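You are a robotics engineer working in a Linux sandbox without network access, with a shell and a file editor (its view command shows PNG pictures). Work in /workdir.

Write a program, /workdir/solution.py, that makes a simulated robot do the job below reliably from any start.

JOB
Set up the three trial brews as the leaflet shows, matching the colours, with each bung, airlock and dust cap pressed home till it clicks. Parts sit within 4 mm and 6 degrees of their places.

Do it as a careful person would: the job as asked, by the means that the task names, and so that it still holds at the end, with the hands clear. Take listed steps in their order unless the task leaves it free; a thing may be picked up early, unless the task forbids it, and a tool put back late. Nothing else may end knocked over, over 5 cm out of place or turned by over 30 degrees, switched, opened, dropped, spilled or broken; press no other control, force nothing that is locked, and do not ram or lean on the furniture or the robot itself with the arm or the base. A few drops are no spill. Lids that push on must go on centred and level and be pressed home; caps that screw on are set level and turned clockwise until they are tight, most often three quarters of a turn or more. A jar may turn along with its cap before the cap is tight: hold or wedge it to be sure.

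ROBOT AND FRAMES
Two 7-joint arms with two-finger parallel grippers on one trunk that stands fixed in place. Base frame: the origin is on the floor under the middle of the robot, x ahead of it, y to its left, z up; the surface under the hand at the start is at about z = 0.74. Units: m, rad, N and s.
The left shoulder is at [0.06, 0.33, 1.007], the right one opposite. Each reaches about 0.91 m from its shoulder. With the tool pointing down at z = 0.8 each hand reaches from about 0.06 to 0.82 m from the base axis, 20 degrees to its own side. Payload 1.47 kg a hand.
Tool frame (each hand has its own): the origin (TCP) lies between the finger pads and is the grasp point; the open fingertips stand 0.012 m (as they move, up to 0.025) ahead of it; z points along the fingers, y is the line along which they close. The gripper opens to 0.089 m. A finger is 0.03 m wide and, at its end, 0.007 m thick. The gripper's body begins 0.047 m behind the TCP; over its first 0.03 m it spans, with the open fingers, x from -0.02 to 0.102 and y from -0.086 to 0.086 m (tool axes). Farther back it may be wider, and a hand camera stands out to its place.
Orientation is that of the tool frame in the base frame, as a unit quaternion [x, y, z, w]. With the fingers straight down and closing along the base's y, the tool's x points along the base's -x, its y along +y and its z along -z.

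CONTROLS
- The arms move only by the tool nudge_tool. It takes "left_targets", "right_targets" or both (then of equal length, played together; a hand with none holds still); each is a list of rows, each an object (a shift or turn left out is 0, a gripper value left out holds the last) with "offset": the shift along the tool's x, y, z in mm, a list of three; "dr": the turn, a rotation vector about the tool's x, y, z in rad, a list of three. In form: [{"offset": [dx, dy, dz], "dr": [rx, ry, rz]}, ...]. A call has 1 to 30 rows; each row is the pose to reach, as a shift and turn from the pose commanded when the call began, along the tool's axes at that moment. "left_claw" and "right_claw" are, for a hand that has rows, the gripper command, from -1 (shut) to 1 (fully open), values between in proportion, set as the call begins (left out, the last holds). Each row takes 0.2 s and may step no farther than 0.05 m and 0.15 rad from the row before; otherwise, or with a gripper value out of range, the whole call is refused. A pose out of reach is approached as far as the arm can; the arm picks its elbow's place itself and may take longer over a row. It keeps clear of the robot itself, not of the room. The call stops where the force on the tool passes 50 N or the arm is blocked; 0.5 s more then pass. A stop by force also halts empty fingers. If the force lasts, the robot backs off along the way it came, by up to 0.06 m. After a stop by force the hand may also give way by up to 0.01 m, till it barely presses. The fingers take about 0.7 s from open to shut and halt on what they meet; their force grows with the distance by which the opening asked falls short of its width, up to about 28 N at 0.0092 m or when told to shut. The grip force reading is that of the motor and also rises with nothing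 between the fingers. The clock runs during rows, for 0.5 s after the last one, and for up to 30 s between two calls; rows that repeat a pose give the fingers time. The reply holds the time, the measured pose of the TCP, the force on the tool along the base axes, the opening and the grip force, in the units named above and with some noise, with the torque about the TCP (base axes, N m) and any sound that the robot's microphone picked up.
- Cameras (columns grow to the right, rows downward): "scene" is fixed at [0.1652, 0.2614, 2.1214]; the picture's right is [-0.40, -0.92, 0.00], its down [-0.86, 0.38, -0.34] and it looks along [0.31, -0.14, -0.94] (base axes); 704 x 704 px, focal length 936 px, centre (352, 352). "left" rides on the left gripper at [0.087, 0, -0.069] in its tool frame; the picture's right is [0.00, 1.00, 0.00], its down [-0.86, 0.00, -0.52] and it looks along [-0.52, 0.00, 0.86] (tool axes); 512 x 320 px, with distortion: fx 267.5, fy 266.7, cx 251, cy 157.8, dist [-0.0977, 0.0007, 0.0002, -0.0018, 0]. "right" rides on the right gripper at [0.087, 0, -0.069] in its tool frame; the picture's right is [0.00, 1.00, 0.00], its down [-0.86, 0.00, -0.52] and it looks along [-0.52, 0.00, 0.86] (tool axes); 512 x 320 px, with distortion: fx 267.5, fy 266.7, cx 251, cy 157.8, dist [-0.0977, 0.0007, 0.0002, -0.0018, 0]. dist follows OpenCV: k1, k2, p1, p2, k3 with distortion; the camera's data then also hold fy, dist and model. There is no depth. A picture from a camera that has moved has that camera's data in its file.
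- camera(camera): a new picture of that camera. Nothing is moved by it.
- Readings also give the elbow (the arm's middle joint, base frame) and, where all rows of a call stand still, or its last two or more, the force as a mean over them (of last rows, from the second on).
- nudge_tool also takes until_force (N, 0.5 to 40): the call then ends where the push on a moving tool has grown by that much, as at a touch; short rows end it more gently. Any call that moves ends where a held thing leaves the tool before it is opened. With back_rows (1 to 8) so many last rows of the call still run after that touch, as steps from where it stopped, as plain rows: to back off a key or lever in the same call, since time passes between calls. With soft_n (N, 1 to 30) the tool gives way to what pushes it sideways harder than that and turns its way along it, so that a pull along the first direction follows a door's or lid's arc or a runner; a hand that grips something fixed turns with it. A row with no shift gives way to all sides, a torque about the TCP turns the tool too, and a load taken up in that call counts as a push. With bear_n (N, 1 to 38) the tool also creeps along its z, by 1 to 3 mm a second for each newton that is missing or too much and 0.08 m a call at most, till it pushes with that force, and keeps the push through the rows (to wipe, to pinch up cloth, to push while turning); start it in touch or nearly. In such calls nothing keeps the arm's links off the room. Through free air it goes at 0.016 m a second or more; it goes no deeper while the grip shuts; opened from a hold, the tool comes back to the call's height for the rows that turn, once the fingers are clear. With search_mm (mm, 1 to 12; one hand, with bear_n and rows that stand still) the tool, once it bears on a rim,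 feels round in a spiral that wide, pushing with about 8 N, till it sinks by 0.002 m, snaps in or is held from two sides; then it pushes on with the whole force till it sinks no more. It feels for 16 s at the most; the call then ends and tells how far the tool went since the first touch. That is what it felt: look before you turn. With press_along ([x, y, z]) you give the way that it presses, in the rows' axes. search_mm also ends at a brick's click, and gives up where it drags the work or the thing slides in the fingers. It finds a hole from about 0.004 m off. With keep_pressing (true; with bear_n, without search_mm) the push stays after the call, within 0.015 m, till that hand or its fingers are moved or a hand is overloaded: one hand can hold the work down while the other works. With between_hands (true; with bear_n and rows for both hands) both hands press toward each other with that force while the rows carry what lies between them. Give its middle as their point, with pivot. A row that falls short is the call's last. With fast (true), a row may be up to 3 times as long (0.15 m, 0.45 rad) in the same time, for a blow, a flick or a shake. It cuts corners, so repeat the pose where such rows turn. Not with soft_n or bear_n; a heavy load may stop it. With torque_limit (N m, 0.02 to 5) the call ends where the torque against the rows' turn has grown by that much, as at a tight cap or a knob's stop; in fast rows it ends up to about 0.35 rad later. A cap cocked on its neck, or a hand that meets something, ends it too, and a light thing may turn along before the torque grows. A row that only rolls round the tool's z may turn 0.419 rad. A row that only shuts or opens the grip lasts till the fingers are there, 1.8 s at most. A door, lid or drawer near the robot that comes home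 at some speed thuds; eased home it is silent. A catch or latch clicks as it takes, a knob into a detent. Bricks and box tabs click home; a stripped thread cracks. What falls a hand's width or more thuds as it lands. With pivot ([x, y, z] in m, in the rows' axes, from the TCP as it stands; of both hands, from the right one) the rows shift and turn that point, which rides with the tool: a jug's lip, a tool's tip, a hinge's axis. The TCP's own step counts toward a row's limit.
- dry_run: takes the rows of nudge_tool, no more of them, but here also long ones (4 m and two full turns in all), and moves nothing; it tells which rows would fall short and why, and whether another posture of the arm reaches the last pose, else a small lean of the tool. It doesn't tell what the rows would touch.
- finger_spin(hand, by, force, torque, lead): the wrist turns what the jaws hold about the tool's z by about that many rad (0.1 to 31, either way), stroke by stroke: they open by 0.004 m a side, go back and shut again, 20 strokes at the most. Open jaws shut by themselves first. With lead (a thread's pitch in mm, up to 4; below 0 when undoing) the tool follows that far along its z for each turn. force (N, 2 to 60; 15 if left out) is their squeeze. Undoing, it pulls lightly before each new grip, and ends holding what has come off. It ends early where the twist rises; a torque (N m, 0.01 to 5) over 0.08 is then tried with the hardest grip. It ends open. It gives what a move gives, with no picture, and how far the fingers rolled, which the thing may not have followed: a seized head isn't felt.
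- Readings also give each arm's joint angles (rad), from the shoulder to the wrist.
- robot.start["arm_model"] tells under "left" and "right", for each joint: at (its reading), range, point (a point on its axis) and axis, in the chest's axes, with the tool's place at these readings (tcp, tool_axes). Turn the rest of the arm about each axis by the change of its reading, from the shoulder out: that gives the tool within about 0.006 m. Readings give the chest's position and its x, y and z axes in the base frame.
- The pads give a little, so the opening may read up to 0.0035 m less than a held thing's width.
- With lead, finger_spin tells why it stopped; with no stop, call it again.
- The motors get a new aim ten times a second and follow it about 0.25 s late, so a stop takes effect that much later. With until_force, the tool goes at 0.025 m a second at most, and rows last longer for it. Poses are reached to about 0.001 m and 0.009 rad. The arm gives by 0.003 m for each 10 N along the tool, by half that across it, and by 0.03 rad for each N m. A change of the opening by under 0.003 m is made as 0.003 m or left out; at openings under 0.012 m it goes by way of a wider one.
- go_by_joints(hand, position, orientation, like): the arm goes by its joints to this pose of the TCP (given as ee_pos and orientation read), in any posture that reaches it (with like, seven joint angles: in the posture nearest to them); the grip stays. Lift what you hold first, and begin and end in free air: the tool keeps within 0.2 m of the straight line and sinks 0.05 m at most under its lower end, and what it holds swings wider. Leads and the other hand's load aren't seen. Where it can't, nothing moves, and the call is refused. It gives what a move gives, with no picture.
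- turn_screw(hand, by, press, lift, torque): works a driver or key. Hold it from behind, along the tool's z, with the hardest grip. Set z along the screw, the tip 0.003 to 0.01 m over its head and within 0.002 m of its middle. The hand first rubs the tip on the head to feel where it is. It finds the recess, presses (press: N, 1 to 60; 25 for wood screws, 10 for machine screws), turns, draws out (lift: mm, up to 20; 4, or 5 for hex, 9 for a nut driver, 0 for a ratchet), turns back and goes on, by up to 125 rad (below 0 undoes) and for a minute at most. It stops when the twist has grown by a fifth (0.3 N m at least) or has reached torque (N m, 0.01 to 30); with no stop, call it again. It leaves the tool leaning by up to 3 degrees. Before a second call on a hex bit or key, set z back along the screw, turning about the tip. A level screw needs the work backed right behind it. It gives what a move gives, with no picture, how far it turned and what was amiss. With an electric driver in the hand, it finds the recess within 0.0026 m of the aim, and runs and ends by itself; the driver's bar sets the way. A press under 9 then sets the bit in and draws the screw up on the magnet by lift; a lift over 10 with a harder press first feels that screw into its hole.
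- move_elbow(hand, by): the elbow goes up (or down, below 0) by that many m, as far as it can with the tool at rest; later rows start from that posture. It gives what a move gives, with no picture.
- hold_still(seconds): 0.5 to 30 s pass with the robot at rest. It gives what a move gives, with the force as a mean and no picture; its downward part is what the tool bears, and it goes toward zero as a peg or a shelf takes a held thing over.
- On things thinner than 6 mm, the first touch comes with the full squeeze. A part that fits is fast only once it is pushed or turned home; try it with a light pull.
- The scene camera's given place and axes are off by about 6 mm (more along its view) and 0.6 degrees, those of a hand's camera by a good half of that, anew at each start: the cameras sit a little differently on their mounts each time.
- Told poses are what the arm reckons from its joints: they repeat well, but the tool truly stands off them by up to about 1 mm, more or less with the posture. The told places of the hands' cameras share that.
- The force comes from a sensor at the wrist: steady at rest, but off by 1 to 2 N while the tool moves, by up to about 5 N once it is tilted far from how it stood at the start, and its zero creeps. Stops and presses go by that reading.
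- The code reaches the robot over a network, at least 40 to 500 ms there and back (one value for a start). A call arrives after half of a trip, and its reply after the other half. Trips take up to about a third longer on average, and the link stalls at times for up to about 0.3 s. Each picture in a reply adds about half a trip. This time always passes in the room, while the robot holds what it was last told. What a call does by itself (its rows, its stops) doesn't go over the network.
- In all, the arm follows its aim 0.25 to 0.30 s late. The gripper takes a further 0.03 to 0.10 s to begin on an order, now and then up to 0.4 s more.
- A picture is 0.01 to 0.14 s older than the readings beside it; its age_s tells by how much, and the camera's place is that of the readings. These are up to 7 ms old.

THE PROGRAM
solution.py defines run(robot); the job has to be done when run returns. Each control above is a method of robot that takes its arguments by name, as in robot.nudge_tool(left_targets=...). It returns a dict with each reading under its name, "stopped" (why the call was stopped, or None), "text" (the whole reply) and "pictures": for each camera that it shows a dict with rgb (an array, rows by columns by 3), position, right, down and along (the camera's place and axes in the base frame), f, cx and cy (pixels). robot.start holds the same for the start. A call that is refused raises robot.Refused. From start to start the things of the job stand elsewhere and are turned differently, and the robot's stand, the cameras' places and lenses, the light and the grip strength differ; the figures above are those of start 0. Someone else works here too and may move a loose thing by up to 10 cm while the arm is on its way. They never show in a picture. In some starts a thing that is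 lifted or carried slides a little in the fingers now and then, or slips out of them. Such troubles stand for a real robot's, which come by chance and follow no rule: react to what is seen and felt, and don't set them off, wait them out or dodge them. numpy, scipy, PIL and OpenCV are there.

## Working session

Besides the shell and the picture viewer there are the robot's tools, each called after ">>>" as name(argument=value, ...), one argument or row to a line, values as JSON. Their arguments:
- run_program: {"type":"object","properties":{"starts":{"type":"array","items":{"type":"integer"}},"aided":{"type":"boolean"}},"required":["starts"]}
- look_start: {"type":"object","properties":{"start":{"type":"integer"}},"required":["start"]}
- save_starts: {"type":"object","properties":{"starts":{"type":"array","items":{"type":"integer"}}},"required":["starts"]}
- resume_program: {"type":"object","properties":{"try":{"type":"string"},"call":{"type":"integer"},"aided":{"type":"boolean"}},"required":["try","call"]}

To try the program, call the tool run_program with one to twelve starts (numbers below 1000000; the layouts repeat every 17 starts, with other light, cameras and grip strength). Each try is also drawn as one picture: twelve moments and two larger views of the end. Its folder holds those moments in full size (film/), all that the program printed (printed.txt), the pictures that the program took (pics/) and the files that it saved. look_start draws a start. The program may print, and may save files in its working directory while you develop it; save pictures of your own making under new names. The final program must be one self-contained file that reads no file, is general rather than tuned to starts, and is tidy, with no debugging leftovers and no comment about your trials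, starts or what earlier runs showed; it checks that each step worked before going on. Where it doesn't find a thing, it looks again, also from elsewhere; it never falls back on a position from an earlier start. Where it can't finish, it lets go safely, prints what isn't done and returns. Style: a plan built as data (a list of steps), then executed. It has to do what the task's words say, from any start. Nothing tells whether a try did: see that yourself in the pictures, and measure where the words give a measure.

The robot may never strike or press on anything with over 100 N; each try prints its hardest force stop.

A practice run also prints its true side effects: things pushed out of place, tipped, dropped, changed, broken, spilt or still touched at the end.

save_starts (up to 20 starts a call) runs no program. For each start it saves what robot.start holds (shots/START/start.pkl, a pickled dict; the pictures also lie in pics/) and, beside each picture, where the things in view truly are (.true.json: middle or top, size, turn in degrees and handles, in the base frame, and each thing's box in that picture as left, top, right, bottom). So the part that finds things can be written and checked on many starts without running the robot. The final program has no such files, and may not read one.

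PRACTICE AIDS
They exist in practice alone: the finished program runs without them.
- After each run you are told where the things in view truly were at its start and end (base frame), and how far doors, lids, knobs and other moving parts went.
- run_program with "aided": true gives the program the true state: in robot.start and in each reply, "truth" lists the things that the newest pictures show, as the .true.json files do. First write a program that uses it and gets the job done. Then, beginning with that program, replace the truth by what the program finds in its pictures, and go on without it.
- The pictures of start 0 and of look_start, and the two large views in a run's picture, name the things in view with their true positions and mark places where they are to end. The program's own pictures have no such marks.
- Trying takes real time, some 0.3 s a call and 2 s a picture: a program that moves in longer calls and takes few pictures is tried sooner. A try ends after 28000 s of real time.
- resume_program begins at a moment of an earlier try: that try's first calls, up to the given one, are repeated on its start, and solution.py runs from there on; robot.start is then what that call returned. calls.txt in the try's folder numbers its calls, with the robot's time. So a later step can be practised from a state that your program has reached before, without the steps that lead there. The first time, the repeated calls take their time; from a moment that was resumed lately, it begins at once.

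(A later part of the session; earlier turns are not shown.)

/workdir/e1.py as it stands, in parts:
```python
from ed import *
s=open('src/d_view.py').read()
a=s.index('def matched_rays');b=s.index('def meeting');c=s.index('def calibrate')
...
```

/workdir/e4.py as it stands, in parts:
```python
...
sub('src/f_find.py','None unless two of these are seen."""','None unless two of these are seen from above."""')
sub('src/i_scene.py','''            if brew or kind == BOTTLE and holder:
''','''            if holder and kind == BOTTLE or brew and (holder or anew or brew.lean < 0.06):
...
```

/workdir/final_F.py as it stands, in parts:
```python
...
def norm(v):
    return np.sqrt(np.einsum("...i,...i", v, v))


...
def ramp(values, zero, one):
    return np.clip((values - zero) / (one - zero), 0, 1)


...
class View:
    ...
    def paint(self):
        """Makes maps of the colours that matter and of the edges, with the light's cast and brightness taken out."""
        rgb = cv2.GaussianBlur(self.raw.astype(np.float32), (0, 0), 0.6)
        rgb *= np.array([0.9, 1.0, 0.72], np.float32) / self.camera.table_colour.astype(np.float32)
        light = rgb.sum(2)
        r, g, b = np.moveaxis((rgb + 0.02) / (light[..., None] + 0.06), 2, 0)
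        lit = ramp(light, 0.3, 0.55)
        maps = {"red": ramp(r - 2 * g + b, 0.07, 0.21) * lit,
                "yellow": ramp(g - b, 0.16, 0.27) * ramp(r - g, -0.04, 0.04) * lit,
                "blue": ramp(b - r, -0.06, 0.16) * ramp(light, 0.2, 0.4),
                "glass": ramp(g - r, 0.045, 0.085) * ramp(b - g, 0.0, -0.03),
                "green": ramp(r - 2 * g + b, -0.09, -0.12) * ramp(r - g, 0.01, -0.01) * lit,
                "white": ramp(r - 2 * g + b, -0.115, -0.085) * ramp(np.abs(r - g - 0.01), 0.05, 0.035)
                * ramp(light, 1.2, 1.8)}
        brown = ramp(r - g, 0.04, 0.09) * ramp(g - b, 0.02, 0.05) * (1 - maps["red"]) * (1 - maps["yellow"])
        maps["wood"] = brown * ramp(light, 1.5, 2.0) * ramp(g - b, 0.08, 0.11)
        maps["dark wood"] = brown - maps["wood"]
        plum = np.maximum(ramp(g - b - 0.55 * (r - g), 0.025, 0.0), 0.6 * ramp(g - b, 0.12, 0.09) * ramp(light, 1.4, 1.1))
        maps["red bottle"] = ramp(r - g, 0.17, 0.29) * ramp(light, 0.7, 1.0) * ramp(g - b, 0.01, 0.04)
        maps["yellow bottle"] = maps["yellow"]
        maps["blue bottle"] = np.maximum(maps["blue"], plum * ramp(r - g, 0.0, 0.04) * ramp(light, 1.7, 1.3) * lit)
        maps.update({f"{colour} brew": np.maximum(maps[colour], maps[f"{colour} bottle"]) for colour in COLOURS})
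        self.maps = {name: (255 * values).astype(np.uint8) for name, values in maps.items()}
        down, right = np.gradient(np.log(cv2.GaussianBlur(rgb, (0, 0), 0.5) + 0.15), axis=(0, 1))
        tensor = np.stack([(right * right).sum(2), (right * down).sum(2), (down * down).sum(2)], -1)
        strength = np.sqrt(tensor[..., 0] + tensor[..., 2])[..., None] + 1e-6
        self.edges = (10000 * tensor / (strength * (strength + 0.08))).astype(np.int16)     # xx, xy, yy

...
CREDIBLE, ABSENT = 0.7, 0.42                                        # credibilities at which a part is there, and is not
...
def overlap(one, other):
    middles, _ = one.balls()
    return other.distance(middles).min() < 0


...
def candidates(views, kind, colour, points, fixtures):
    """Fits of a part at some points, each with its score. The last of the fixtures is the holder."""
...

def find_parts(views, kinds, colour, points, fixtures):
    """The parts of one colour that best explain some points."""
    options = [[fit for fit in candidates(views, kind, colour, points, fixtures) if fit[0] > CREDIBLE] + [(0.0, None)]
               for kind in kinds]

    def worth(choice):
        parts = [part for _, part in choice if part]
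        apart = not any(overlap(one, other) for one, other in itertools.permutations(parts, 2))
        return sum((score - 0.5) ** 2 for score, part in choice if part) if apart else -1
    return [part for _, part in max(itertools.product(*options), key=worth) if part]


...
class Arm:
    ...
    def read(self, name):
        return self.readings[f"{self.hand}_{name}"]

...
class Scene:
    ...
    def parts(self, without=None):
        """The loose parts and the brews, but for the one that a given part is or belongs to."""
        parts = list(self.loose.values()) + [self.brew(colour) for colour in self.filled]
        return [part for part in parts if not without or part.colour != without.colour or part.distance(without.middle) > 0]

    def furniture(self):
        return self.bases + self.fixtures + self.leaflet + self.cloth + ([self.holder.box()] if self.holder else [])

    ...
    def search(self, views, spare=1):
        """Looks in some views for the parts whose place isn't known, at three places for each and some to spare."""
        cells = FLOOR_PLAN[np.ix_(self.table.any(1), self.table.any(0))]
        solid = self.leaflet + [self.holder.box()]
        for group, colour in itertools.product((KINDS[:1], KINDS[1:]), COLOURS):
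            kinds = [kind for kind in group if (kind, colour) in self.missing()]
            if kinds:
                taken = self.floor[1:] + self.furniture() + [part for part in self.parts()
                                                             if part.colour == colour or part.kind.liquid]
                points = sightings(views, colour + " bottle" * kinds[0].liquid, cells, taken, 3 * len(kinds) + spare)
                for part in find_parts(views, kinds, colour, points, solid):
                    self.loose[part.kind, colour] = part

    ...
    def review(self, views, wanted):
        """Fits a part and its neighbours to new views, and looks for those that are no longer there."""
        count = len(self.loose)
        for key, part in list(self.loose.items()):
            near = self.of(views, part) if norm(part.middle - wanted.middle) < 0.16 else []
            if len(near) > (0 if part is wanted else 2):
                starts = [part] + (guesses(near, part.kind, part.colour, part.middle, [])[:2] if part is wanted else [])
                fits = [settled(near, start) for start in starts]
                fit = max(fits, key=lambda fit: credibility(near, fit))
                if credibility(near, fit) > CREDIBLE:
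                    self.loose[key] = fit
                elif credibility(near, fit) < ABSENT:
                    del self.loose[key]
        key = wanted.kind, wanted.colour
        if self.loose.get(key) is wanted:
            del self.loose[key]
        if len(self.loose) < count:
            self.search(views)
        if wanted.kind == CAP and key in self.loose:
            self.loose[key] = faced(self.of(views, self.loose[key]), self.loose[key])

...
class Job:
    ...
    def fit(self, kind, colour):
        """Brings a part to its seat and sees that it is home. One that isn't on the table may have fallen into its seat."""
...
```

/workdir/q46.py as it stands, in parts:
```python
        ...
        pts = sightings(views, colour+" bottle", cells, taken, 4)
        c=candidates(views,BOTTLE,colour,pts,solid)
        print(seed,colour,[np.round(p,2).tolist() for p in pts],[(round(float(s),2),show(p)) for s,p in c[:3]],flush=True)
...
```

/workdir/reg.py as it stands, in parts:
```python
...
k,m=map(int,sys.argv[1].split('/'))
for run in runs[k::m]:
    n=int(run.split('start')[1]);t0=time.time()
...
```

View /workdir/v/a.png

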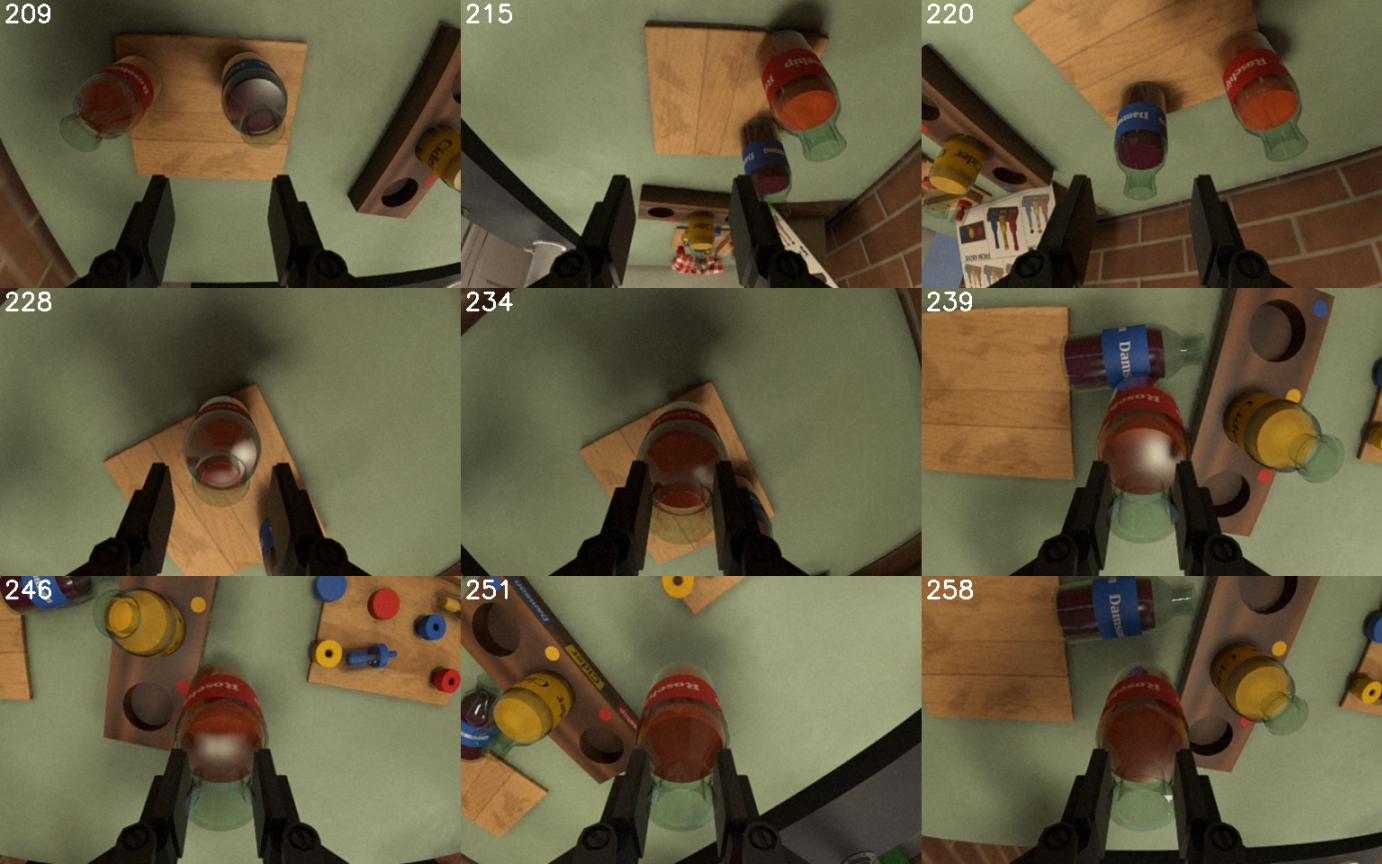

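```bash
cd /workdir && python3 - <<'E'
def sub(f,a,b):
    s=open(f).read();assert s.count(a)==1,(f,a,s.count(a));open(f,'w').write(s.replace(a,b))
sub('src/d_view.py','''        maps["blue bottle"] = np.maximum(maps["blue"], plum * ramp(r - g, 0.0, 0.04) * ramp(light, 1.7, 1.3) * lit)
''','''        plum *= ramp(r - g, 0.0, 0.04) * ramp(light, 1.7, 1.3) * lit * (1 - maps["red bottle"])
        maps["blue bottle"] = np.maximum(maps["blue"], plum)
''')
sub('src/g_parts.py','''def find_parts(views, kinds, colour, points, fixtures):
    """The parts of one colour that best explain some points."""
    options = [[fit for fit in candidates(views, kind, colour, points, fixtures) if fit[0] > CREDIBLE] + [(0.0, None)]
               for kind in kinds]
''','''def find_parts(views, kinds, colour, points, fixtures, bottles):
    """The parts of one colour that best explain some points. They share no room with each other or with the known bottles."""
    options = [[(score, part) for score, part in candidates(views, kind, colour, points, fixtures)
                if score > CREDIBLE and not any(overlap(part, bottle) for bottle in bottles)] + [(0.0, None)]
               for kind in kinds]
''')
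sub('src/i_scene.py','''                taken = self.floor[1:] + self.furniture() + [part for part in self.parts()
                                                             if part.colour == colour or part.kind.liquid]
''','''                bottles = [part for part in self.parts() if part.kind.liquid]
                taken = self.floor[1:] + self.furniture() + bottles + [part for part in self.parts() if part.colour == colour]
''')
sub('src/i_scene.py','find_parts(views, kinds, colour, points, solid):','find_parts(views, kinds, colour, points, solid, bottles):')
sub('src/i_scene.py','''        count = len(self.loose)
        for key, part in list(self.loose.items()):
''','''        before = dict(self.loose)
        for key, part in before.items():
''')
sub('src/i_scene.py','''        if len(self.loose) < count:
            self.search(views)
''','''        if len(self.loose) < len(before):
            self.search(views)
        for own, part in before.items():
            if own not in self.loose or norm(self.loose[own].middle - part.middle) > 0.015:
                print(f"The {part} is not where it was last seen")
''')
E
python3 build.py && cp solution.py final_G.py && cp final_F.py solution.py && diff final_F.py final_G.py; awk '{ if (length($0)>140) c++ } END {print c+0, "lines over 140"}' final_G.py
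sed -i 's/c=candidates(views,BOTTLE,colour,pts,solid)/c=candidates(views,BOTTLE,colour,pts,solid)/' q46.py
(python3 q46.py 0 6 > v/q46_0.txt 2>&1 & python3 q46.py 6 12 > v/q46_1.txt 2>&1; wait); grep -h -A1 " blue \[" v/q46_0.txt v/q46_1.txt | cut -c1-260
export OMP_NUM_THREADS=1 OPENBLAS_NUM_THREADS=1; (timeout 500 python3 reg.py 0/2 057 065 066 > v/reg_0.txt 2>&1 & timeout 500 python3 reg.py 1/2 057 065 066 > v/reg_1.txt 2>&1; wait); sort v/reg_0.txt v/reg_1.txt | cut -c1-260
```

```text
2315 lines
554c554,555
<         maps["blue bottle"] = np.maximum(maps["blue"], plum * ramp(r - g, 0.0, 0.04) * ramp(light, 1.7, 1.3) * lit)
---
>         plum *= ramp(r - g, 0.0, 0.04) * ramp(light, 1.7, 1.3) * lit * (1 - maps["red bottle"])
>         maps["blue bottle"] = np.maximum(maps["blue"], plum)
1184,1186c1185,1188
< def find_parts(views, kinds, colour, points, fixtures):
<     """The parts of one colour that best explain some points."""
<     options = [[fit for fit in candidates(views, kind, colour, points, fixtures) if fit[0] > CREDIBLE] + [(0.0, None)]
---
> def find_parts(views, kinds, colour, points, fixtures, bottles):
>     """The parts of one colour that best explain some points. They share no room with each other or with the known bottles."""
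>     options = [[(score, part) for score, part in candidates(views, kind, colour, points, fixtures)
>                 if score > CREDIBLE and not any(overlap(part, bottle) for bottle in bottles)] + [(0.0, None)]
1477,1478c1479,1480
<                 taken = self.floor[1:] + self.furniture() + [part for part in self.parts()
<                                                              if part.colour == colour or part.kind.liquid]
---
>                 bottles = [part for part in self.parts() if part.kind.liquid]
>                 taken = self.floor[1:] + self.furniture() + bottles + [part for part in self.parts() if part.colour == colour]
1480c1482
<                 for part in find_parts(views, kinds, colour, points, solid):
---
>                 for part in find_parts(views, kinds, colour, points, solid, bottles):
1490,1491c1492,1493
<         count = len(self.loose)
<         for key, part in list(self.loose.items()):
---
>         before = dict(self.loose)
>         for key, part in before.items():
1504c1506
<         if len(self.loose) < count:
---
>         if len(self.loose) < len(before):
1505a1508,1510
>         for own, part in before.items():
>             if own not in self.loose or norm(self.loose[own].middle - part.middle) > 0.015:
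>                 print(f"The {part} is not where it was last seen")
2 lines over 140
0 blue [[0.71, 0.35, 0.79], [0.64, -0.23, 0.77], [0.67, -0.1, 0.77], [0.6, -0.16, 0.77]] [(1.28, 'blue bottle [0.701, 0.349, 0.818] lean 0'), (0.96, 'blue bottle [0.7, 0.349, 0.804] lean 176'), (0.77, 'blue bottle [0.731, 0.372, 0.791] lean 121')]
   red as blue 0.63 0.09 true blue 0.72
--
1 blue [[0.71, 0.35, 0.79], [0.64, -0.23, 0.77], [0.67, -0.1, 0.77], [0.6, -0.16, 0.77]] [(1.26, 'blue bottle [0.7, 0.349, 0.818] lean 0'), (0.87, 'blue bottle [0.7, 0.348, 0.808] lean 180'), (0.79, 'blue bottle [0.729, 0.37, 0.791] lean 124')]
   red as blue 0.6 0.09 true blue 0.72
--
2 blue [[0.71, 0.35, 0.79], [0.64, -0.23, 0.77], [0.67, -0.1, 0.77], [0.6, -0.16, 0.77]] [(1.26, 'blue bottle [0.7, 0.348, 0.818] lean 0'), (0.91, 'blue bottle [0.701, 0.349, 0.803] lean 180'), (0.79, 'blue bottle [0.729, 0.37, 0.792] lean 123')]
   red as blue 0.61 0.09 true blue 0.71
--
3 blue [[0.71, 0.35, 0.79], [0.64, -0.23, 0.77], [0.67, -0.1, 0.77], [0.6, -0.16, 0.77]] [(1.27, 'blue bottle [0.701, 0.349, 0.818] lean 0'), (1.27, 'blue bottle [0.701, 0.349, 0.818] lean 0'), (0.89, 'blue bottle [0.7, 0.348, 0.808] lean 180')]
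   red as blue 0.62 0.09 true blue 0.72
--
4 blue [[0.71, 0.36, 0.79], [0.64, -0.23, 0.77], [0.67, -0.1, 0.77], [0.6, -0.16, 0.77]] [(1.27, 'blue bottle [0.7, 0.349, 0.818] lean 0'), (1.26, 'blue bottle [0.7, 0.349, 0.818] lean 0'), (0.98, 'blue bottle [0.7, 0.349, 0.804] lean 175')]
   red as blue 0.59 0.11 true blue 0.72
--
5 blue [[0.71, 0.35, 0.79], [0.64, -0.23, 0.77], [0.67, -0.1, 0.77], [0.6, -0.16, 0.77]] [(1.28, 'blue bottle [0.701, 0.349, 0.818] lean 0'), (1.27, 'blue bottle [0.701, 0.348, 0.818] lean 0'), (0.96, 'blue bottle [0.7, 0.349, 0.804] lean 175')]
   red as blue 0.63 0.09 true blue 0.72
--
6 blue [[0.71, 0.35, 0.79], [0.64, -0.23, 0.77], [0.67, -0.1, 0.77], [0.6, -0.16, 0.77]] [(1.26, 'blue bottle [0.7, 0.349, 0.818] lean 0'), (0.88, 'blue bottle [0.7, 0.348, 0.808] lean 180'), (0.76, 'blue bottle [0.732, 0.371, 0.79] lean 120')]
   red as blue 0.61 0.09 true blue 0.71
--
7 blue [[0.71, 0.36, 0.79], [0.64, -0.23, 0.77], [0.67, -0.1, 0.77], [0.6, -0.16, 0.77]] [(1.27, 'blue bottle [0.7, 0.349, 0.818] lean 0'), (0.96, 'blue bottle [0.7, 0.349, 0.804] lean 176'), (0.82, 'blue bottle [0.726, 0.368, 0.797] lean 129')]
   red as blue 0.61 0.09 true blue 0.72
--
8 blue [[0.71, 0.36, 0.79], [0.64, -0.23, 0.77], [0.67, -0.1, 0.77], [0.6, -0.16, 0.77]] [(1.24, 'blue bottle [0.701, 0.349, 0.818] lean 0'), (1.24, 'blue bottle [0.7, 0.349, 0.818] lean 0'), (1.01, 'blue bottle [0.7, 0.349, 0.806] lean 175')]
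   red as blue 0.58 0.09 true blue 0.72
--
9 blue [[0.71, 0.35, 0.79], [0.64, -0.23, 0.77], [0.67, -0.1, 0.77], [0.6, -0.16, 0.77]] [(1.28, 'blue bottle [0.701, 0.349, 0.818] lean 0'), (1.27, 'blue bottle [0.7, 0.349, 0.818] lean 0'), (0.89, 'blue bottle [0.7, 0.349, 0.808] lean 180')]
   red as blue 0.63 0.09 true blue 0.72
--
10 blue [[0.71, 0.35, 0.79], [0.64, -0.23, 0.77], [0.67, -0.1, 0.77], [0.6, -0.16, 0.77]] [(1.28, 'blue bottle [0.701, 0.349, 0.818] lean 0'), (1.26, 'blue bottle [0.7, 0.349, 0.818] lean 0'), (0.98, 'blue bottle [0.7, 0.349, 0.805] lean 175')]
   red as blue 0.63 0.09 true blue 0.72
--
11 blue [[0.71, 0.36, 0.79], [0.64, -0.23, 0.77], [0.67, -0.1, 0.77], [0.6, -0.16, 0.77]] [(1.26, 'blue bottle [0.7, 0.349, 0.818] lean 0'), (0.98, 'blue bottle [0.7, 0.349, 0.805] lean 176'), (0.82, 'blue bottle [0.726, 0.367, 0.795] lean 130')]
   red as blue 0.6 0.09 true blue 0.72
  print(run,' '.join(f"{np.int32(c.table_colour).tolist()}{'' if np.abs(c.table_colour-old[h]).max()<4 else 'was'+str(np.int32(old[h]).tolist())}" for h,c in o.cams.items()).replace(' ',''),
  ret = um.true_divide(
  return _methods._mean(a, axis=axis, dtype=dtype,
numpy/_core/_methods.py:136: RuntimeWarning: invalid value encountered in divide
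numpy/_core/fromnumeric.py:3860: RuntimeWarning: Mean of empty slice.
/workdir/reg.py:31: RuntimeWarning: invalid value encountered in cast
057_start216 [132,137,104][126,133,105] cloth [[17, 23]] boards 2 1  min1.13 
057_start217 [100,109,81][118,129,98] cloth [[17, 24]] boards 2 1  min1.15 
057_start218 [127,133,98][138,143,107] cloth [[17, 24]] boards 2 1  min1.00 
057_start219 [120,127,90][132,142,105] cloth [[18, 28]] boards 2 1  min1.09 
057_start220 [156,123,75]was[81,78,39][126,125,89] cloth [[17, 24]] boards 2 1  min1.16 
057_start221 [112,116,83][136,145,108] cloth [[17, 24]] boards 2 1  min1.02 
057_start222 [125,135,105][125,134,105] cloth [[17, 24]] boards 2 1  min1.18 
057_start223 [119,125,91][133,135,100] cloth [[17, 24]] boards 2 1  min1.08 
057_start224 [129,133,93][141,142,101] cloth [[17, 24]] boards 2 1  min1.06  blue airlock [0.773, -0.502, 0.755] lean 75 d6 c1.06
057_start225 [131,143,105][138,142,106] cloth [[17, 23]] boards 2 1  min1.21 
057_start226 [120,129,103][121,132,102] cloth [[18, 27]] boards 2 1  min1.09 
057_start227 [130,139,106][130,144,117] cloth [[17, 24]] boards 2 1  min0.93 
065_start219 [120,127,90][132,142,105] cloth [[18, 29]] boards 2 1  min1.13 
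065_start220 [156,123,75]was[81,78,39][126,125,89] cloth [[17, 24]] boards 2 1  min1.15 
065_start309 [116,125,91][139,146,105] cloth [[17, 24]] boards 2 1  min1.13 
065_start312 [83,88,63][105,111,81] cloth [[17, 24]] boards 2 1  min1.17 
065_start321 [117,128,98][123,137,108] cloth [[17, 24]] boards 2 1  min1.14 
065_start326 [122,132,99][141,143,106] cloth [[17, 25]] boards 2 1  min1.07 
065_start333 [127,145,112][146,172,143] cloth [[17, 23]] boards 2 1  min1.04 
065_start345 [106,129,106][127,141,112] cloth [[17, 25]] boards 2 1  min1.13 
065_start381 [108,113,81][134,113,73]was[-2147483648,-2147483648,-2147483648] cloth [[17, 24]] boards 2 1  min0.99 
065_start436 [106,115,87][167,166,121] cloth [[18, 27]] boards 2 1  min1.00 
066_start228 [113,123,93][120,128,98] cloth [[17, 24]] boards 2 1  min1.07 
066_start229 [127,137,101][144,153,114] cloth [[17, 24]] boards 2 1  min1.16 
066_start230 [103,107,78][98,100,73] cloth [[17, 25]] boards 2 1  min1.06 
066_start231 [114,122,87][137,146,107] cloth [[18, 24]] boards 2 1  min1.10 
```

```bash
cd /workdir && export OMP_NUM_THREADS=1 OPENBLAS_NUM_THREADS=1; sed 's/^for run in runs\[k::m\]:/for run in runs[4:][k::m]:/' reg.py > reg2.py; (timeout 500 python3 reg2.py 0/2 066 > v/reg_0.txt 2>&1 & timeout 500 python3 reg2.py 1/2 066 > v/reg_1.txt 2>&1; wait); sort v/reg_0.txt v/reg_1.txt | cut -c1-260; awk 'length($0)>140 {print FILENAME, NR, length($0)}' final_F.py final_G.py; python3 -m pyflakes final_G.py 2>&1 | head; cp final_G.py solution.py; cp -r src src_069
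```

```text
066_start232 [122,132,97][147,161,123] cloth [[17, 24]] boards 2 1  min1.03 
066_start233 [114,124,93][99,108,83] cloth [[17, 23]] boards 2 1  min1.20 
066_start234 [125,128,93][142,148,109] cloth [[17, 24]] boards 2 1  min1.11 
066_start235 [119,127,99][129,133,102] cloth [[17, 24]] boards 2 1  min1.03 
066_start236 [127,135,97][112,124,91] cloth [[18, 24]] boards 2 1  min1.00 
066_start237 [149,158,119][108,114,85] cloth [[17, 24]] boards 2 1  min1.13 
066_start238 [125,132,98][131,140,106] cloth [[17, 24]] boards 2 1  min1.02 
066_start239 [127,142,111][125,131,96] cloth [[17, 24]] boards 2 1  min1.17 
final_F.py 1595 148
final_F.py 1900 141
final_G.py 3909 148
final_G.py 4214 141
python3.13: No module named pyflakes
```

>>> run_program(
  starts=[240,241,242,243,244,245,246,247,248,249,250,251],
)

```text
start 240: the program ran to its end; ended at 1205 s after 997 calls; force stops 0; side effects: none; picture: runs/069_start240/film.png
truly, at the start (base frame, m): bottle holder middle [0.58, 0.042, 0.76], turned -155.0 degrees; trial bottle middle [0.682, 0.326, 0.817], turned -102.0 degrees; trial bottle middle [0.825, 0.211, 0.769], turned 98.0 degrees; trial bottle middle [0.569, 0.485, 0.769], turned -180.0 degrees; bored bung middle [0.666, -0.391, 0.764], turned -92.0 degrees; airlock middle [0.764, -0.09, 0.755], turned 88.0 degrees; dust cap middle [0.673, -0.322, 0.756], turned -92.0 degrees; bored bung middle [0.545, -0.254, 0.754], turned -112.0 degrees; airlock middle [0.699, -0.455, 0.759], turned -152.0 degrees; dust cap middle [0.65, -0.216, 0.756], turned 48.0 degrees; bored bung middle [0.619, -0.302, 0.764], turned -82.0 degrees; airlock middle [0.838, -0.285, 0.755], turned -12.0 degrees; dust cap middle [0.714, -0.258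, 0.756], turned -2.0 degrees; bottle board middle [0.623, 0.293, 0.745], turned -87.0 degrees
truly, at the end (base frame, m): bottle holder middle [0.58, 0.042, 0.76], turned -155.0 degrees; trial bottle middle [0.661, 0.08, 0.821], turned -116.0 degrees; trial bottle middle [0.579, 0.042, 0.821], turned 51.0 degrees; trial bottle middle [0.498, 0.004, 0.821], turned -166.0 degrees; bored bung middle [0.662, 0.08, 0.889], turned -135.0 degrees; airlock middle [0.662, 0.081, 0.919], turned 10.0 degrees; dust cap middle [0.662, 0.081, 0.954], turned -93.0 degrees; bored bung middle [0.579, 0.043, 0.889], turned 174.0 degrees; airlock middle [0.579, 0.043, 0.919], turned -167.0 degrees; dust cap middle [0.579, 0.043, 0.954], turned 47.0 degrees; bored bung middle [0.498, 0.004, 0.889], turned -61.0 degrees; airlock middle [0.498, 0.004, 0.919], turned 75.0 degrees; dust cap middle [0.498, 0.004, 0.954], turned 15.0 degrees
Setback in trying to seat the yellow airlock: the yellow airlock slipped out of the fingers

start 241: the program ran to its end; ended at 1274 s after 1015 calls; force stops 0; side effects: brew red cap on the floor; picture: runs/069_start241/film.png
truly, at the start (base frame, m): bottle holder middle [0.674, -0.069, 0.76], turned -96.0 degrees; trial bottle middle [0.7, 0.326, 0.817], turned 81.0 degrees; trial bottle middle [0.69, 0.091, 0.801], turned 174.0 degrees; trial bottle middle [0.625, 0.239, 0.817], turned -14.0 degrees; bored bung middle [0.591, -0.446, 0.755], turned -98.0 degrees; airlock middle [0.899, -0.271, 0.754], turned -179.0 degrees; dust cap middle [0.709, -0.345, 0.756], turned -136.0 degrees; bored bung middle [0.62, -0.292, 0.764], turned 134.0 degrees; airlock middle [0.803, -0.36, 0.788], turned -90.0 degrees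; dust cap middle [0.73, -0.416, 0.756], turned -24.0 degrees; bored bung middle [0.664, -0.403, 0.764], turned -85.0 degrees; airlock middle [0.77, -0.498, 0.758], turned -32.0 degrees; dust cap middle [0.733, -0.267, 0.756], turned -113.0 degrees; airlock board middle [0.728, -0.36, 0.756], turned -90.0 degrees; gingham napkin middle [0.726, -0.668, 0.761], its own corners [[0.691, -0.617, 0.74], [0.637, -0.688, 0.74], [0.837, -0.766, 0.74], [0.797, -0.599, 0.74]], 32% lying open
truly, at the end (base frame, m): bottle holder middle [0.674, -0.069, 0.76], turned -96.0 degrees; trial bottle middle [0.684, 0.02, 0.821], turned 45.0 degrees; trial bottle middle [0.674, -0.069, 0.821], turned -179.0 degrees; trial bottle middle [0.665, -0.159, 0.821], turned -59.0 degrees; bored bung middle [0.684, 0.02, 0.889], turned 24.0 degrees; airlock middle [0.684, 0.02, 0.919], turned 99.0 degrees; bored bung middle [0.674, -0.069, 0.889], turned 151.0 degrees; airlock middle [0.674, -0.069, 0.919], turned -60.0 degrees; dust cap middle [0.674, -0.069, 0.954], turned -9.0 degrees; bored bung middle [0.665, -0.159, 0.889], turned -38.0 degrees; airlock middle [0.665, -0.159, 0.919], turned -47.0 degrees; dust cap middle [0.665, -0.159, 0.954], turned -114.0 degrees
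Setback in trying to seat the red dust cap: the red dust cap slipped out of the fingers
Setback in trying to seat the red dust cap: there is no way to reach the red dust cap
Setback in trying to seat the red dust cap: there is no way to reach the red dust cap
Setback in trying to seat the red dust cap: there is no way to reach the red dust cap
Setback in trying to seat the red dust cap: there is no way to reach the red dust cap
Setback in trying to seat the red dust cap: there is no way to reach the red dust cap
Setback in trying to seat the red dust cap: there is no way to reach the red dust cap
Setback in trying to seat the red dust cap: there is no way to reach the red dust cap
Not done: seat the red dust cap; there is no way to reach the red dust cap
Not done: check the red brew

start 242: the program ran to its end; ended at 1101 s after 760 calls; force stops 0; side effects: none; picture: runs/069_start242/film.png
truly, at the start (base frame, m): bottle holder middle [0.521, 0.057, 0.76], turned -7.0 degrees; trial bottle middle [0.593, 0.579, 0.769], turned 1.0 degrees; trial bottle middle [0.554, 0.303, 0.817], turned 102.0 degrees; trial bottle middle [0.616, 0.404, 0.817], turned -19.0 degrees; bored bung middle [0.458, -0.219, 0.764], turned -122.0 degrees; airlock middle [0.679, -0.173, 0.788], turned -118.0 degrees; dust cap middle [0.585, -0.216, 0.756], turned 19.0 degrees; bored bung middle [0.546, -0.103, 0.764], turned -118.0 degrees; airlock middle [0.646, -0.237, 0.788], turned -118.0 degrees; dust cap middle [0.548, -0.281, 0.756], turned -21.0 degrees; bored bung middle [0.47, -0.144, 0.754], turned -165.0 degrees; airlock middle [0.707, -0.335, 0.755], turned 144.0 degrees; dust cap middle [0.641, -0.103, 0.754], turned -102.0 degrees; airlock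 board middle [0.579, -0.202, 0.756], turned -118.0 degrees
truly, at the end (base frame, m): bottle holder middle [0.521, 0.058, 0.76], turned -7.0 degrees; trial bottle middle [0.432, 0.069, 0.821], turned -6.0 degrees; trial bottle middle [0.521, 0.057, 0.821], turned 57.0 degrees; trial bottle middle [0.612, 0.048, 0.821], turned -31.0 degrees; bored bung middle [0.432, 0.069, 0.889], turned -119.0 degrees; airlock middle [0.432, 0.069, 0.919], turned -98.0 degrees; dust cap middle [0.432, 0.069, 0.954], turned 79.0 degrees; bored bung middle [0.521, 0.057, 0.889], turned -117.0 degrees; airlock middle [0.521, 0.057, 0.919], turned -81.0 degrees; dust cap middle [0.521, 0.057, 0.954], turned 38.0 degrees; bored bung middle [0.612, 0.048, 0.889], turned 68.0 degrees; airlock middle [0.612, 0.048, 0.919], turned 154.0 degrees; dust cap middle [0.612, 0.048, 0.954], turned -106.0 degrees

start 243: the program ran to its end; ended at 1072 s after 885 calls; force stops 1, the hardest at 50 N; side effects: none; picture: runs/069_start243/film.png
truly, at the start (base frame, m): bottle holder middle [0.617, -0.102, 0.76], turned 103.0 degrees; trial bottle middle [0.599, 0.279, 0.817], turned 8.0 degrees; trial bottle middle [0.578, 0.115, 0.817], turned -165.0 degrees; trial bottle middle [0.473, 0.238, 0.817], turned 174.0 degrees; bored bung middle [0.473, -0.487, 0.764], turned -119.0 degrees; airlock middle [0.723, -0.335, 0.755], turned -3.0 degrees; dust cap middle [0.571, -0.395, 0.756], turned -91.0 degrees; bored bung middle [0.468, -0.313, 0.764], turned 36.0 degrees; airlock middle [0.651, -0.397, 0.788], turned -91.0 degrees; dust cap middle [0.538, -0.483, 0.756], turned -134.0 degrees; bored bung middle [0.514, -0.378, 0.764], turned 149.0 degrees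; airlock middle [0.646, -0.538, 0.755], turned -84.0 degrees; dust cap middle [0.575, -0.291, 0.756], turned 97.0 degrees; bottle board middle [0.545, 0.191, 0.745], turned -97.0 degrees; airlock board middle [0.576, -0.395, 0.756], turned -91.0 degrees
truly, at the end (base frame, m): bottle holder middle [0.618, -0.101, 0.76], turned 103.0 degrees; trial bottle middle [0.638, -0.188, 0.821], turned -9.0 degrees; trial bottle middle [0.618, -0.1, 0.821], turned 164.0 degrees; trial bottle middle [0.599, -0.013, 0.821], turned 146.0 degrees; bored bung middle [0.638, -0.188, 0.889], turned -30.0 degrees; airlock middle [0.638, -0.188, 0.919], turned 96.0 degrees; dust cap middle [0.639, -0.188, 0.954], turned -46.0 degrees; dust cap middle [0.599, -0.013, 0.954], turned 105.0 degrees
Setback in trying to seat the yellow dust cap: the yellow dust cap is no longer where it was
The yellow dust cap is not where it was last seen

start 244: the program ran to its end; ended at 1703 s after 1028 calls; force stops 0; side effects: none; picture: runs/069_start244/film.png
truly, at the start (base frame, m): bottle holder middle [0.497, 0.052, 0.76], turned -139.0 degrees; trial bottle middle [0.697, 0.32, 0.817], turned 24.0 degrees; trial bottle middle [0.551, 0.251, 0.817], turned -94.0 degrees; trial bottle middle [0.436, 0.383, 0.769], turned -101.0 degrees; bored bung middle [0.529, -0.359, 0.764], turned 12.0 degrees; airlock middle [0.695, -0.198, 0.788], turned -87.0 degrees; dust cap middle [0.606, -0.271, 0.756], turned -120.0 degrees; bored bung middle [0.521, -0.177, 0.764], turned -175.0 degrees; airlock middle [0.751, -0.267, 0.775], turned -70.0 degrees; dust cap middle [0.623, -0.346, 0.756], turned -87.0 degrees; bored bung middle [0.69, -0.133, 0.755], turned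 3.0 degrees; airlock middle [0.703, -0.341, 0.788], turned -87.0 degrees; dust cap middle [0.596, -0.169, 0.756], turned -92.0 degrees; bottle board middle [0.617, 0.341, 0.745], turned -99.0 degrees; airlock board middle [0.624, -0.274, 0.756], turned -87.0 degrees
truly, at the end (base frame, m): bottle holder middle [0.496, 0.052, 0.76], turned -139.0 degrees; trial bottle middle [0.564, 0.112, 0.821], turned 10.0 degrees; trial bottle middle [0.496, 0.053, 0.821], turned -126.0 degrees; trial bottle middle [0.427, -0.007, 0.821], turned 155.0 degrees; bored bung middle [0.564, 0.112, 0.889], turned 43.0 degrees; airlock middle [0.564, 0.112, 0.919], turned -48.0 degrees; dust cap middle [0.564, 0.112, 0.954], turned -78.0 degrees; bored bung middle [0.496, 0.053, 0.889], turned -178.0 degrees; airlock middle [0.496, 0.053, 0.919], turned 62.0 degrees; dust cap middle [0.496, 0.053, 0.954], turned -58.0 degrees; bored bung middle [0.427, -0.006, 0.889], turned 60.0 degrees; airlock middle [0.427, -0.006, 0.919], turned -14.0 degrees; dust cap middle [0.427, -0.006, 0.954], turned -100.0 degrees
Setback in trying to seat the blue bottle: there is no way to look at the blue bottle

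start 245: the program ran to its end; ended at 1162 s after 853 calls; force stops 0; side effects: none; picture: runs/069_start245/film.png
truly, at the start (base frame, m): bottle holder middle [0.542, 0.01, 0.76], turned -61.0 degrees; trial bottle middle [0.614, 0.326, 0.817], turned 99.0 degrees; trial bottle middle [0.485, 0.231, 0.817], turned -33.0 degrees; trial bottle middle [0.444, 0.511, 0.769], turned 15.0 degrees; bored bung middle [0.488, -0.366, 0.764], turned -80.0 degrees; airlock middle [0.741, -0.198, 0.755], turned -177.0 degrees; dust cap middle [0.566, -0.28, 0.756], turned 144.0 degrees; bored bung middle [0.464, -0.224, 0.764], turned -80.0 degrees; airlock middle [0.72, -0.307, 0.754], turned -171.0 degrees; dust cap middle [0.589, -0.376, 0.756], turned 97.0 degrees; bored bung middle [0.504, -0.298, 0.764], turned -163.0 degrees; airlock middle [0.692, -0.427, 0.754], turned 102.0 degrees; dust cap middle [0.511, -0.199, 0.756], turned -154.0 degrees; airlock board middle [0.55, -0.283, 0.756], turned -80.0 degrees; bottle board middle [0.52, 0.328, 0.745], turned -73.0 degrees; gingham napkin middle [0.576, -0.568, 0.761], its own corners [[0.541, -0.517, 0.74], [0.487, -0.589, 0.74], [0.686, -0.666, 0.74], [0.647, -0.499, 0.74]], 32% lying open
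truly, at the end (base frame, m): bottle holder middle [0.542, 0.01, 0.76], turned -61.0 degrees; trial bottle middle [0.5, 0.088, 0.821], turned 68.0 degrees; trial bottle middle [0.543, 0.01, 0.821], turned -46.0 degrees; trial bottle middle [0.586, -0.069, 0.821], turned 19.0 degrees; bored bung middle [0.5, 0.088, 0.889], turned -50.0 degrees; airlock middle [0.5, 0.088, 0.919], turned 178.0 degrees; dust cap middle [0.5, 0.089, 0.954], turned -171.0 degrees; bored bung middle [0.543, 0.011, 0.889], turned -65.0 degrees; airlock middle [0.543, 0.011, 0.919], turned 45.0 degrees; dust cap middle [0.544, 0.011, 0.954], turned 127.0 degrees; bored bung middle [0.586, -0.069, 0.889], turned -154.0 degrees; airlock middle [0.586, -0.069, 0.919], turned 135.0 degrees; dust cap middle [0.586, -0.069, 0.954], turned -131.0 degrees

start 246: the program ran to its end; ended at 1402 s after 915 calls; force stops 0; side effects: none; picture: runs/069_start246/film.png
truly, at the start (base frame, m): bottle holder middle [0.612, 0.065, 0.76], turned -158.0 degrees; trial bottle middle [0.459, 0.327, 0.769], turned -90.0 degrees; trial bottle middle [0.696, 0.245, 0.817], turned 71.0 degrees; trial bottle middle [0.64, 0.544, 0.769], turned 4.0 degrees; bored bung middle [0.549, -0.313, 0.755], turned -88.0 degrees; airlock middle [0.775, -0.161, 0.788], turned -84.0 degrees; dust cap middle [0.617, -0.275, 0.756], turned 172.0 degrees; bored bung middle [0.517, -0.18, 0.754], turned -87.0 degrees; airlock middle [0.836, -0.224, 0.754], turned 4.0 degrees; dust cap middle [0.656, -0.358, 0.756], turned -137.0 degrees; bored bung middle [0.542, -0.244, 0.755], turned -91.0 degrees; airlock middle [0.835, -0.308, 0.754], turned 177.0 degrees; dust cap middle [0.676, -0.187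, 0.756], turned -94.0 degrees; airlock board middle [0.676, -0.259, 0.756], turned -94.0 degrees; bottle board middle [0.668, 0.34, 0.745], turned -90.0 degrees
truly, at the end (base frame, m): bottle holder middle [0.612, 0.066, 0.76], turned -158.0 degrees; trial bottle middle [0.695, 0.1, 0.821], turned 81.0 degrees; trial bottle middle [0.612, 0.066, 0.821], turned 60.0 degrees; trial bottle middle [0.528, 0.032, 0.821], turned 32.0 degrees; bored bung middle [0.695, 0.1, 0.889], turned -178.0 degrees; airlock middle [0.695, 0.1, 0.919], turned -82.0 degrees; dust cap middle [0.695, 0.1, 0.954], turned 131.0 degrees; bored bung middle [0.612, 0.066, 0.889], turned -57.0 degrees; airlock middle [0.612, 0.066, 0.919], turned 90.0 degrees; dust cap middle [0.613, 0.066, 0.954], turned -122.0 degrees; bored bung middle [0.528, 0.032, 0.889], turned -107.0 degrees; airlock middle [0.528, 0.032, 0.919], turned 135.0 degrees; dust cap middle [0.528, 0.032, 0.954], turned -49.0 degrees

start 247: the program ran to its end; ended at 1182 s after 880 calls; force stops 0; side effects: none; picture: runs/069_start247/film.png
truly, at the start (base frame, m): bottle holder middle [0.65, -0.061, 0.76], turned -159.0 degrees; trial bottle middle [0.72, 0.212, 0.817], turned 35.0 degrees; trial bottle middle [0.582, 0.129, 0.817], turned 17.0 degrees; trial bottle middle [0.629, 0.291, 0.817], turned 166.0 degrees; bored bung middle [0.613, -0.347, 0.764], turned 51.0 degrees; airlock middle [0.819, -0.268, 0.755], turned 1.0 degrees; dust cap middle [0.672, -0.36, 0.756], turned -90.0 degrees; bored bung middle [0.574, -0.274, 0.764], turned -157.0 degrees; airlock middle [0.609, -0.45, 0.765], turned -4.0 degrees; dust cap middle [0.673, -0.449, 0.756], turned -110.0 degrees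; bored bung middle [0.556, -0.409, 0.754], turned 91.0 degrees; airlock middle [0.816, -0.429, 0.755], turned -1.0 degrees; dust cap middle [0.654, -0.258, 0.756], turned -76.0 degrees; bottle board middle [0.681, 0.196, 0.745], turned -107.0 degrees
truly, at the end (base frame, m): bottle holder middle [0.651, -0.06, 0.76], turned -159.0 degrees; trial bottle middle [0.735, -0.028, 0.821], turned 20.0 degrees; trial bottle middle [0.651, -0.06, 0.821], turned 15.0 degrees; trial bottle middle [0.566, -0.092, 0.821], turned 121.0 degrees; bored bung middle [0.735, -0.028, 0.889], turned 127.0 degrees; airlock middle [0.736, -0.028, 0.919], turned 17.0 degrees; dust cap middle [0.736, -0.028, 0.954], turned -15.0 degrees; bored bung middle [0.651, -0.06, 0.889], turned -128.0 degrees; airlock middle [0.651, -0.06, 0.919], turned -89.0 degrees; dust cap middle [0.651, -0.06, 0.954], turned -49.0 degrees; bored bung middle [0.566, -0.092, 0.889], turned 134.0 degrees; airlock middle [0.566, -0.092, 0.919], turned -33.0 degrees; dust cap middle [0.567, -0.092, 0.954], turned -76.0 degrees

start 248: the program ran to its end; ended at 1019 s after 814 calls; force stops 0; side effects: none; picture: runs/069_start248/film.png
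truly, at the start (base frame, m): bottle holder middle [0.554, -0.097, 0.76], turned -43.0 degrees; trial bottle middle [0.704, 0.167, 0.817], turned 92.0 degrees; trial bottle middle [0.553, 0.119, 0.817], turned 160.0 degrees; trial bottle middle [0.58, 0.22, 0.817], turned 76.0 degrees; bored bung middle [0.543, -0.511, 0.764], turned 27.0 degrees; airlock middle [0.455, -0.41, 0.755], turned -38.0 degrees; dust cap middle [0.639, -0.356, 0.756], turned 96.0 degrees; bored bung middle [0.571, -0.367, 0.764], turned 3.0 degrees; airlock middle [0.703, -0.41, 0.788], turned -90.0 degrees; dust cap middle [0.653, -0.487, 0.756], turned 171.0 degrees; bored bung middle [0.562, -0.438, 0.764], turned 6.0 degrees; airlock middle [0.773, -0.48, 0.755], turned 0.0 degrees; dust cap middle [0.636, -0.294, 0.754], turned -144.0 degrees; airlock board middle [0.628, -0.41, 0.756], turned -90.0 degrees; bottle board middle [0.633, 0.207, 0.745], turned -83.0 degrees
truly, at the end (base frame, m): bottle holder middle [0.554, -0.097, 0.76], turned -43.0 degrees; trial bottle middle [0.488, -0.036, 0.821], turned 78.0 degrees; trial bottle middle [0.555, -0.097, 0.821], turned 116.0 degrees; trial bottle middle [0.621, -0.159, 0.821], turned 60.0 degrees; bored bung middle [0.488, -0.036, 0.889], turned 101.0 degrees; airlock middle [0.488, -0.036, 0.919], turned 8.0 degrees; dust cap middle [0.488, -0.036, 0.954], turned 140.0 degrees; bored bung middle [0.555, -0.097, 0.889], turned 22.0 degrees; airlock middle [0.555, -0.097, 0.919], turned -60.0 degrees; dust cap middle [0.555, -0.096, 0.954], turned -134.0 degrees; bored bung middle [0.621, -0.159, 0.889], turned 49.0 degrees; airlock middle [0.621, -0.159, 0.919], turned 63.0 degrees; dust cap middle [0.622, -0.159, 0.954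], turned -140.0 degrees
Setback in trying to seat the yellow dust cap: the yellow dust cap is no longer where it was
The yellow dust cap is not where it was last seen

start 249: the program ran to its end; ended at 1386 s after 909 calls; force stops 0; side effects: none; picture: runs/069_start249/film.png
truly, at the start (base frame, m): bottle holder middle [0.591, -0.053, 0.76], turned 177.0 degrees; trial bottle middle [0.591, 0.197, 0.817], turned -82.0 degrees; trial bottle middle [0.646, 0.023, 0.797], turned 154.0 degrees; trial bottle middle [0.5, 0.201, 0.817], turned 142.0 degrees; bored bung middle [0.476, -0.464, 0.764], turned -101.0 degrees; airlock middle [0.557, -0.312, 0.765], turned 82.0 degrees; dust cap middle [0.484, -0.349, 0.756], turned -79.0 degrees; bored bung middle [0.42, -0.518, 0.754], turned 124.0 degrees; airlock middle [0.616, -0.498, 0.765], turned -153.0 degrees; dust cap middle [0.56, -0.511, 0.756], turned 54.0 degrees; bored bung middle [0.603, -0.427, 0.764], turned 117.0 degrees; airlock middle [0.71, -0.527, 0.755], turned -36.0 degrees; dust cap middle [0.535, -0.422, 0.756], turned -122.0 degrees; airlock board middle [0.578, -0.41, 0.756], turned -90.0 degrees; bottle board middle [0.542, 0.19, 0.745], turned -82.0 degrees; gingham napkin middle [0.576, -0.718, 0.761], its own corners [[0.541, -0.667, 0.74], [0.487, -0.739, 0.74], [0.686, -0.816, 0.74], [0.647, -0.649, 0.74]], 32% lying open
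truly, at the end (base frame, m): bottle holder middle [0.592, -0.053, 0.76], turned 177.0 degrees; trial bottle middle [0.682, -0.058, 0.821], turned -82.0 degrees; trial bottle middle [0.592, -0.053, 0.821], turned -170.0 degrees; trial bottle middle [0.503, -0.047, 0.821], turned 126.0 degrees; bored bung middle [0.682, -0.058, 0.889], turned -87.0 degrees; airlock middle [0.682, -0.058, 0.919], turned -85.0 degrees; dust cap middle [0.682, -0.058, 0.954], turned -94.0 degrees; bored bung middle [0.592, -0.053, 0.889], turned 21.0 degrees; airlock middle [0.592, -0.052, 0.919], turned -104.0 degrees; dust cap middle [0.592, -0.052, 0.954], turned 91.0 degrees; bored bung middle [0.503, -0.047, 0.889], turned 161.0 degrees; airlock middle [0.503, -0.047, 0.919], turned 53.0 degrees; dust cap middle [0.503, -0.047, 0.954], turned -74.0 degrees

start 250: the program ran to its end; ended at 954 s after 780 calls; force stops 0; side effects: none; picture: runs/069_start250/film.png
truly, at the start (base frame, m): bottle holder middle [0.434, 0.002, 0.76], turned -161.0 degrees; trial bottle middle [0.611, 0.381, 0.817], turned -14.0 degrees; trial bottle middle [0.488, 0.244, 0.817], turned 25.0 degrees; trial bottle middle [0.353, 0.414, 0.769], turned -90.0 degrees; bored bung middle [0.476, -0.395, 0.755], turned 18.0 degrees; airlock middle [0.68, -0.027, 0.755], turned 89.0 degrees; dust cap middle [0.597, -0.265, 0.756], turned -168.0 degrees; bored bung middle [0.473, -0.168, 0.764], turned -137.0 degrees; airlock middle [0.495, -0.315, 0.765], turned 14.0 degrees; dust cap middle [0.573, -0.332, 0.756], turned -90.0 degrees; bored bung middle [0.477, -0.261, 0.764], turned -108.0 degrees; airlock middle [0.651, -0.368, 0.787], turned -130.0 degrees; dust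 cap middle [0.573, -0.188, 0.756], turned -90.0 degrees; airlock board middle [0.578, -0.26, 0.756], turned -90.0 degrees; bottle board middle [0.568, 0.34, 0.745], turned -90.0 degrees
truly, at the end (base frame, m): bottle holder middle [0.434, 0.002, 0.76], turned -161.0 degrees; trial bottle middle [0.52, 0.033, 0.821], turned -60.0 degrees; trial bottle middle [0.435, 0.003, 0.821], turned 10.0 degrees; trial bottle middle [0.348, -0.026, 0.821], turned 132.0 degrees; bored bung middle [0.52, 0.033, 0.889], turned -150.0 degrees; airlock middle [0.52, 0.033, 0.919], turned -160.0 degrees; dust cap middle [0.52, 0.033, 0.954], turned -137.0 degrees; bored bung middle [0.435, 0.003, 0.889], turned -152.0 degrees; airlock middle [0.435, 0.003, 0.919], turned -32.0 degrees; dust cap middle [0.435, 0.003, 0.954], turned -60.0 degrees; bored bung middle [0.348, -0.026, 0.889], turned -64.0 degrees; airlock middle [0.348, -0.026, 0.919], turned -157.0 degrees; dust cap middle [0.348, -0.026, 0.954], turned -45.0 degrees
The blue airlock is not where it was last seen

start 251: the program ran to its end; ended at 1220 s after 990 calls; force stops 0; side effects: none; picture: runs/069_start251/film.png
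truly, at the start (base frame, m): bottle holder middle [0.625, 0.091, 0.76], turned -12.0 degrees; trial bottle middle [0.698, 0.479, 0.817], turned -67.0 degrees; trial bottle middle [0.552, 0.201, 0.788], turned 170.0 degrees; trial bottle middle [0.7, 0.349, 0.817], turned 32.0 degrees; bored bung middle [0.573, -0.271, 0.764], turned -98.0 degrees; airlock middle [0.741, -0.149, 0.788], turned -98.0 degrees; dust cap middle [0.661, -0.173, 0.756], turned -121.0 degrees; bored bung middle [0.6, -0.099, 0.764], turned -155.0 degrees; airlock middle [0.668, -0.281, 0.765], turned -59.0 degrees; dust cap middle [0.638, -0.326, 0.753], turned -21.0 degrees; bored bung middle [0.638, -0.234, 0.764], turned -9.0 degrees; airlock middle [0.598, -0.155, 0.765], turned -41.0 degrees; dust cap middle [0.678, -0.102, 0.756], turned 30.0 degrees; bottle board middle [0.645, 0.394, 0.745], turned -93.0 degrees; gingham napkin middle [0.626, -0.518, 0.761], its own corners [[0.591, -0.467, 0.74], [0.537, -0.539, 0.74], [0.736, -0.616, 0.74], [0.697, -0.449, 0.74]], 32% lying open
truly, at the end (base frame, m): bottle holder middle [0.625, 0.088, 0.76], turned -11.0 degrees; trial bottle middle [0.537, 0.105, 0.821], turned -147.0 degrees; trial bottle middle [0.626, 0.088, 0.821], turned 173.0 degrees; trial bottle middle [0.714, 0.07, 0.821], turned 31.0 degrees; bored bung middle [0.537, 0.105, 0.889], turned -97.0 degrees; airlock middle [0.537, 0.105, 0.919], turned -69.0 degrees; dust cap middle [0.537, 0.105, 0.954], turned -76.0 degrees; bored bung middle [0.626, 0.088, 0.889], turned 170.0 degrees; airlock middle [0.625, 0.088, 0.919], turned -105.0 degrees; dust cap middle [0.625, 0.088, 0.954], turned 91.0 degrees; bored bung middle [0.714, 0.07, 0.889], turned 35.0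 degrees; airlock middle [0.714, 0.07, 0.919], turned -82.0 degrees; dust cap middle [0.714, 0.07, 0.954], turned -45.0 degrees
Setback in trying to seat the yellow bottle: the yellow bottle slipped out of the fingers
```

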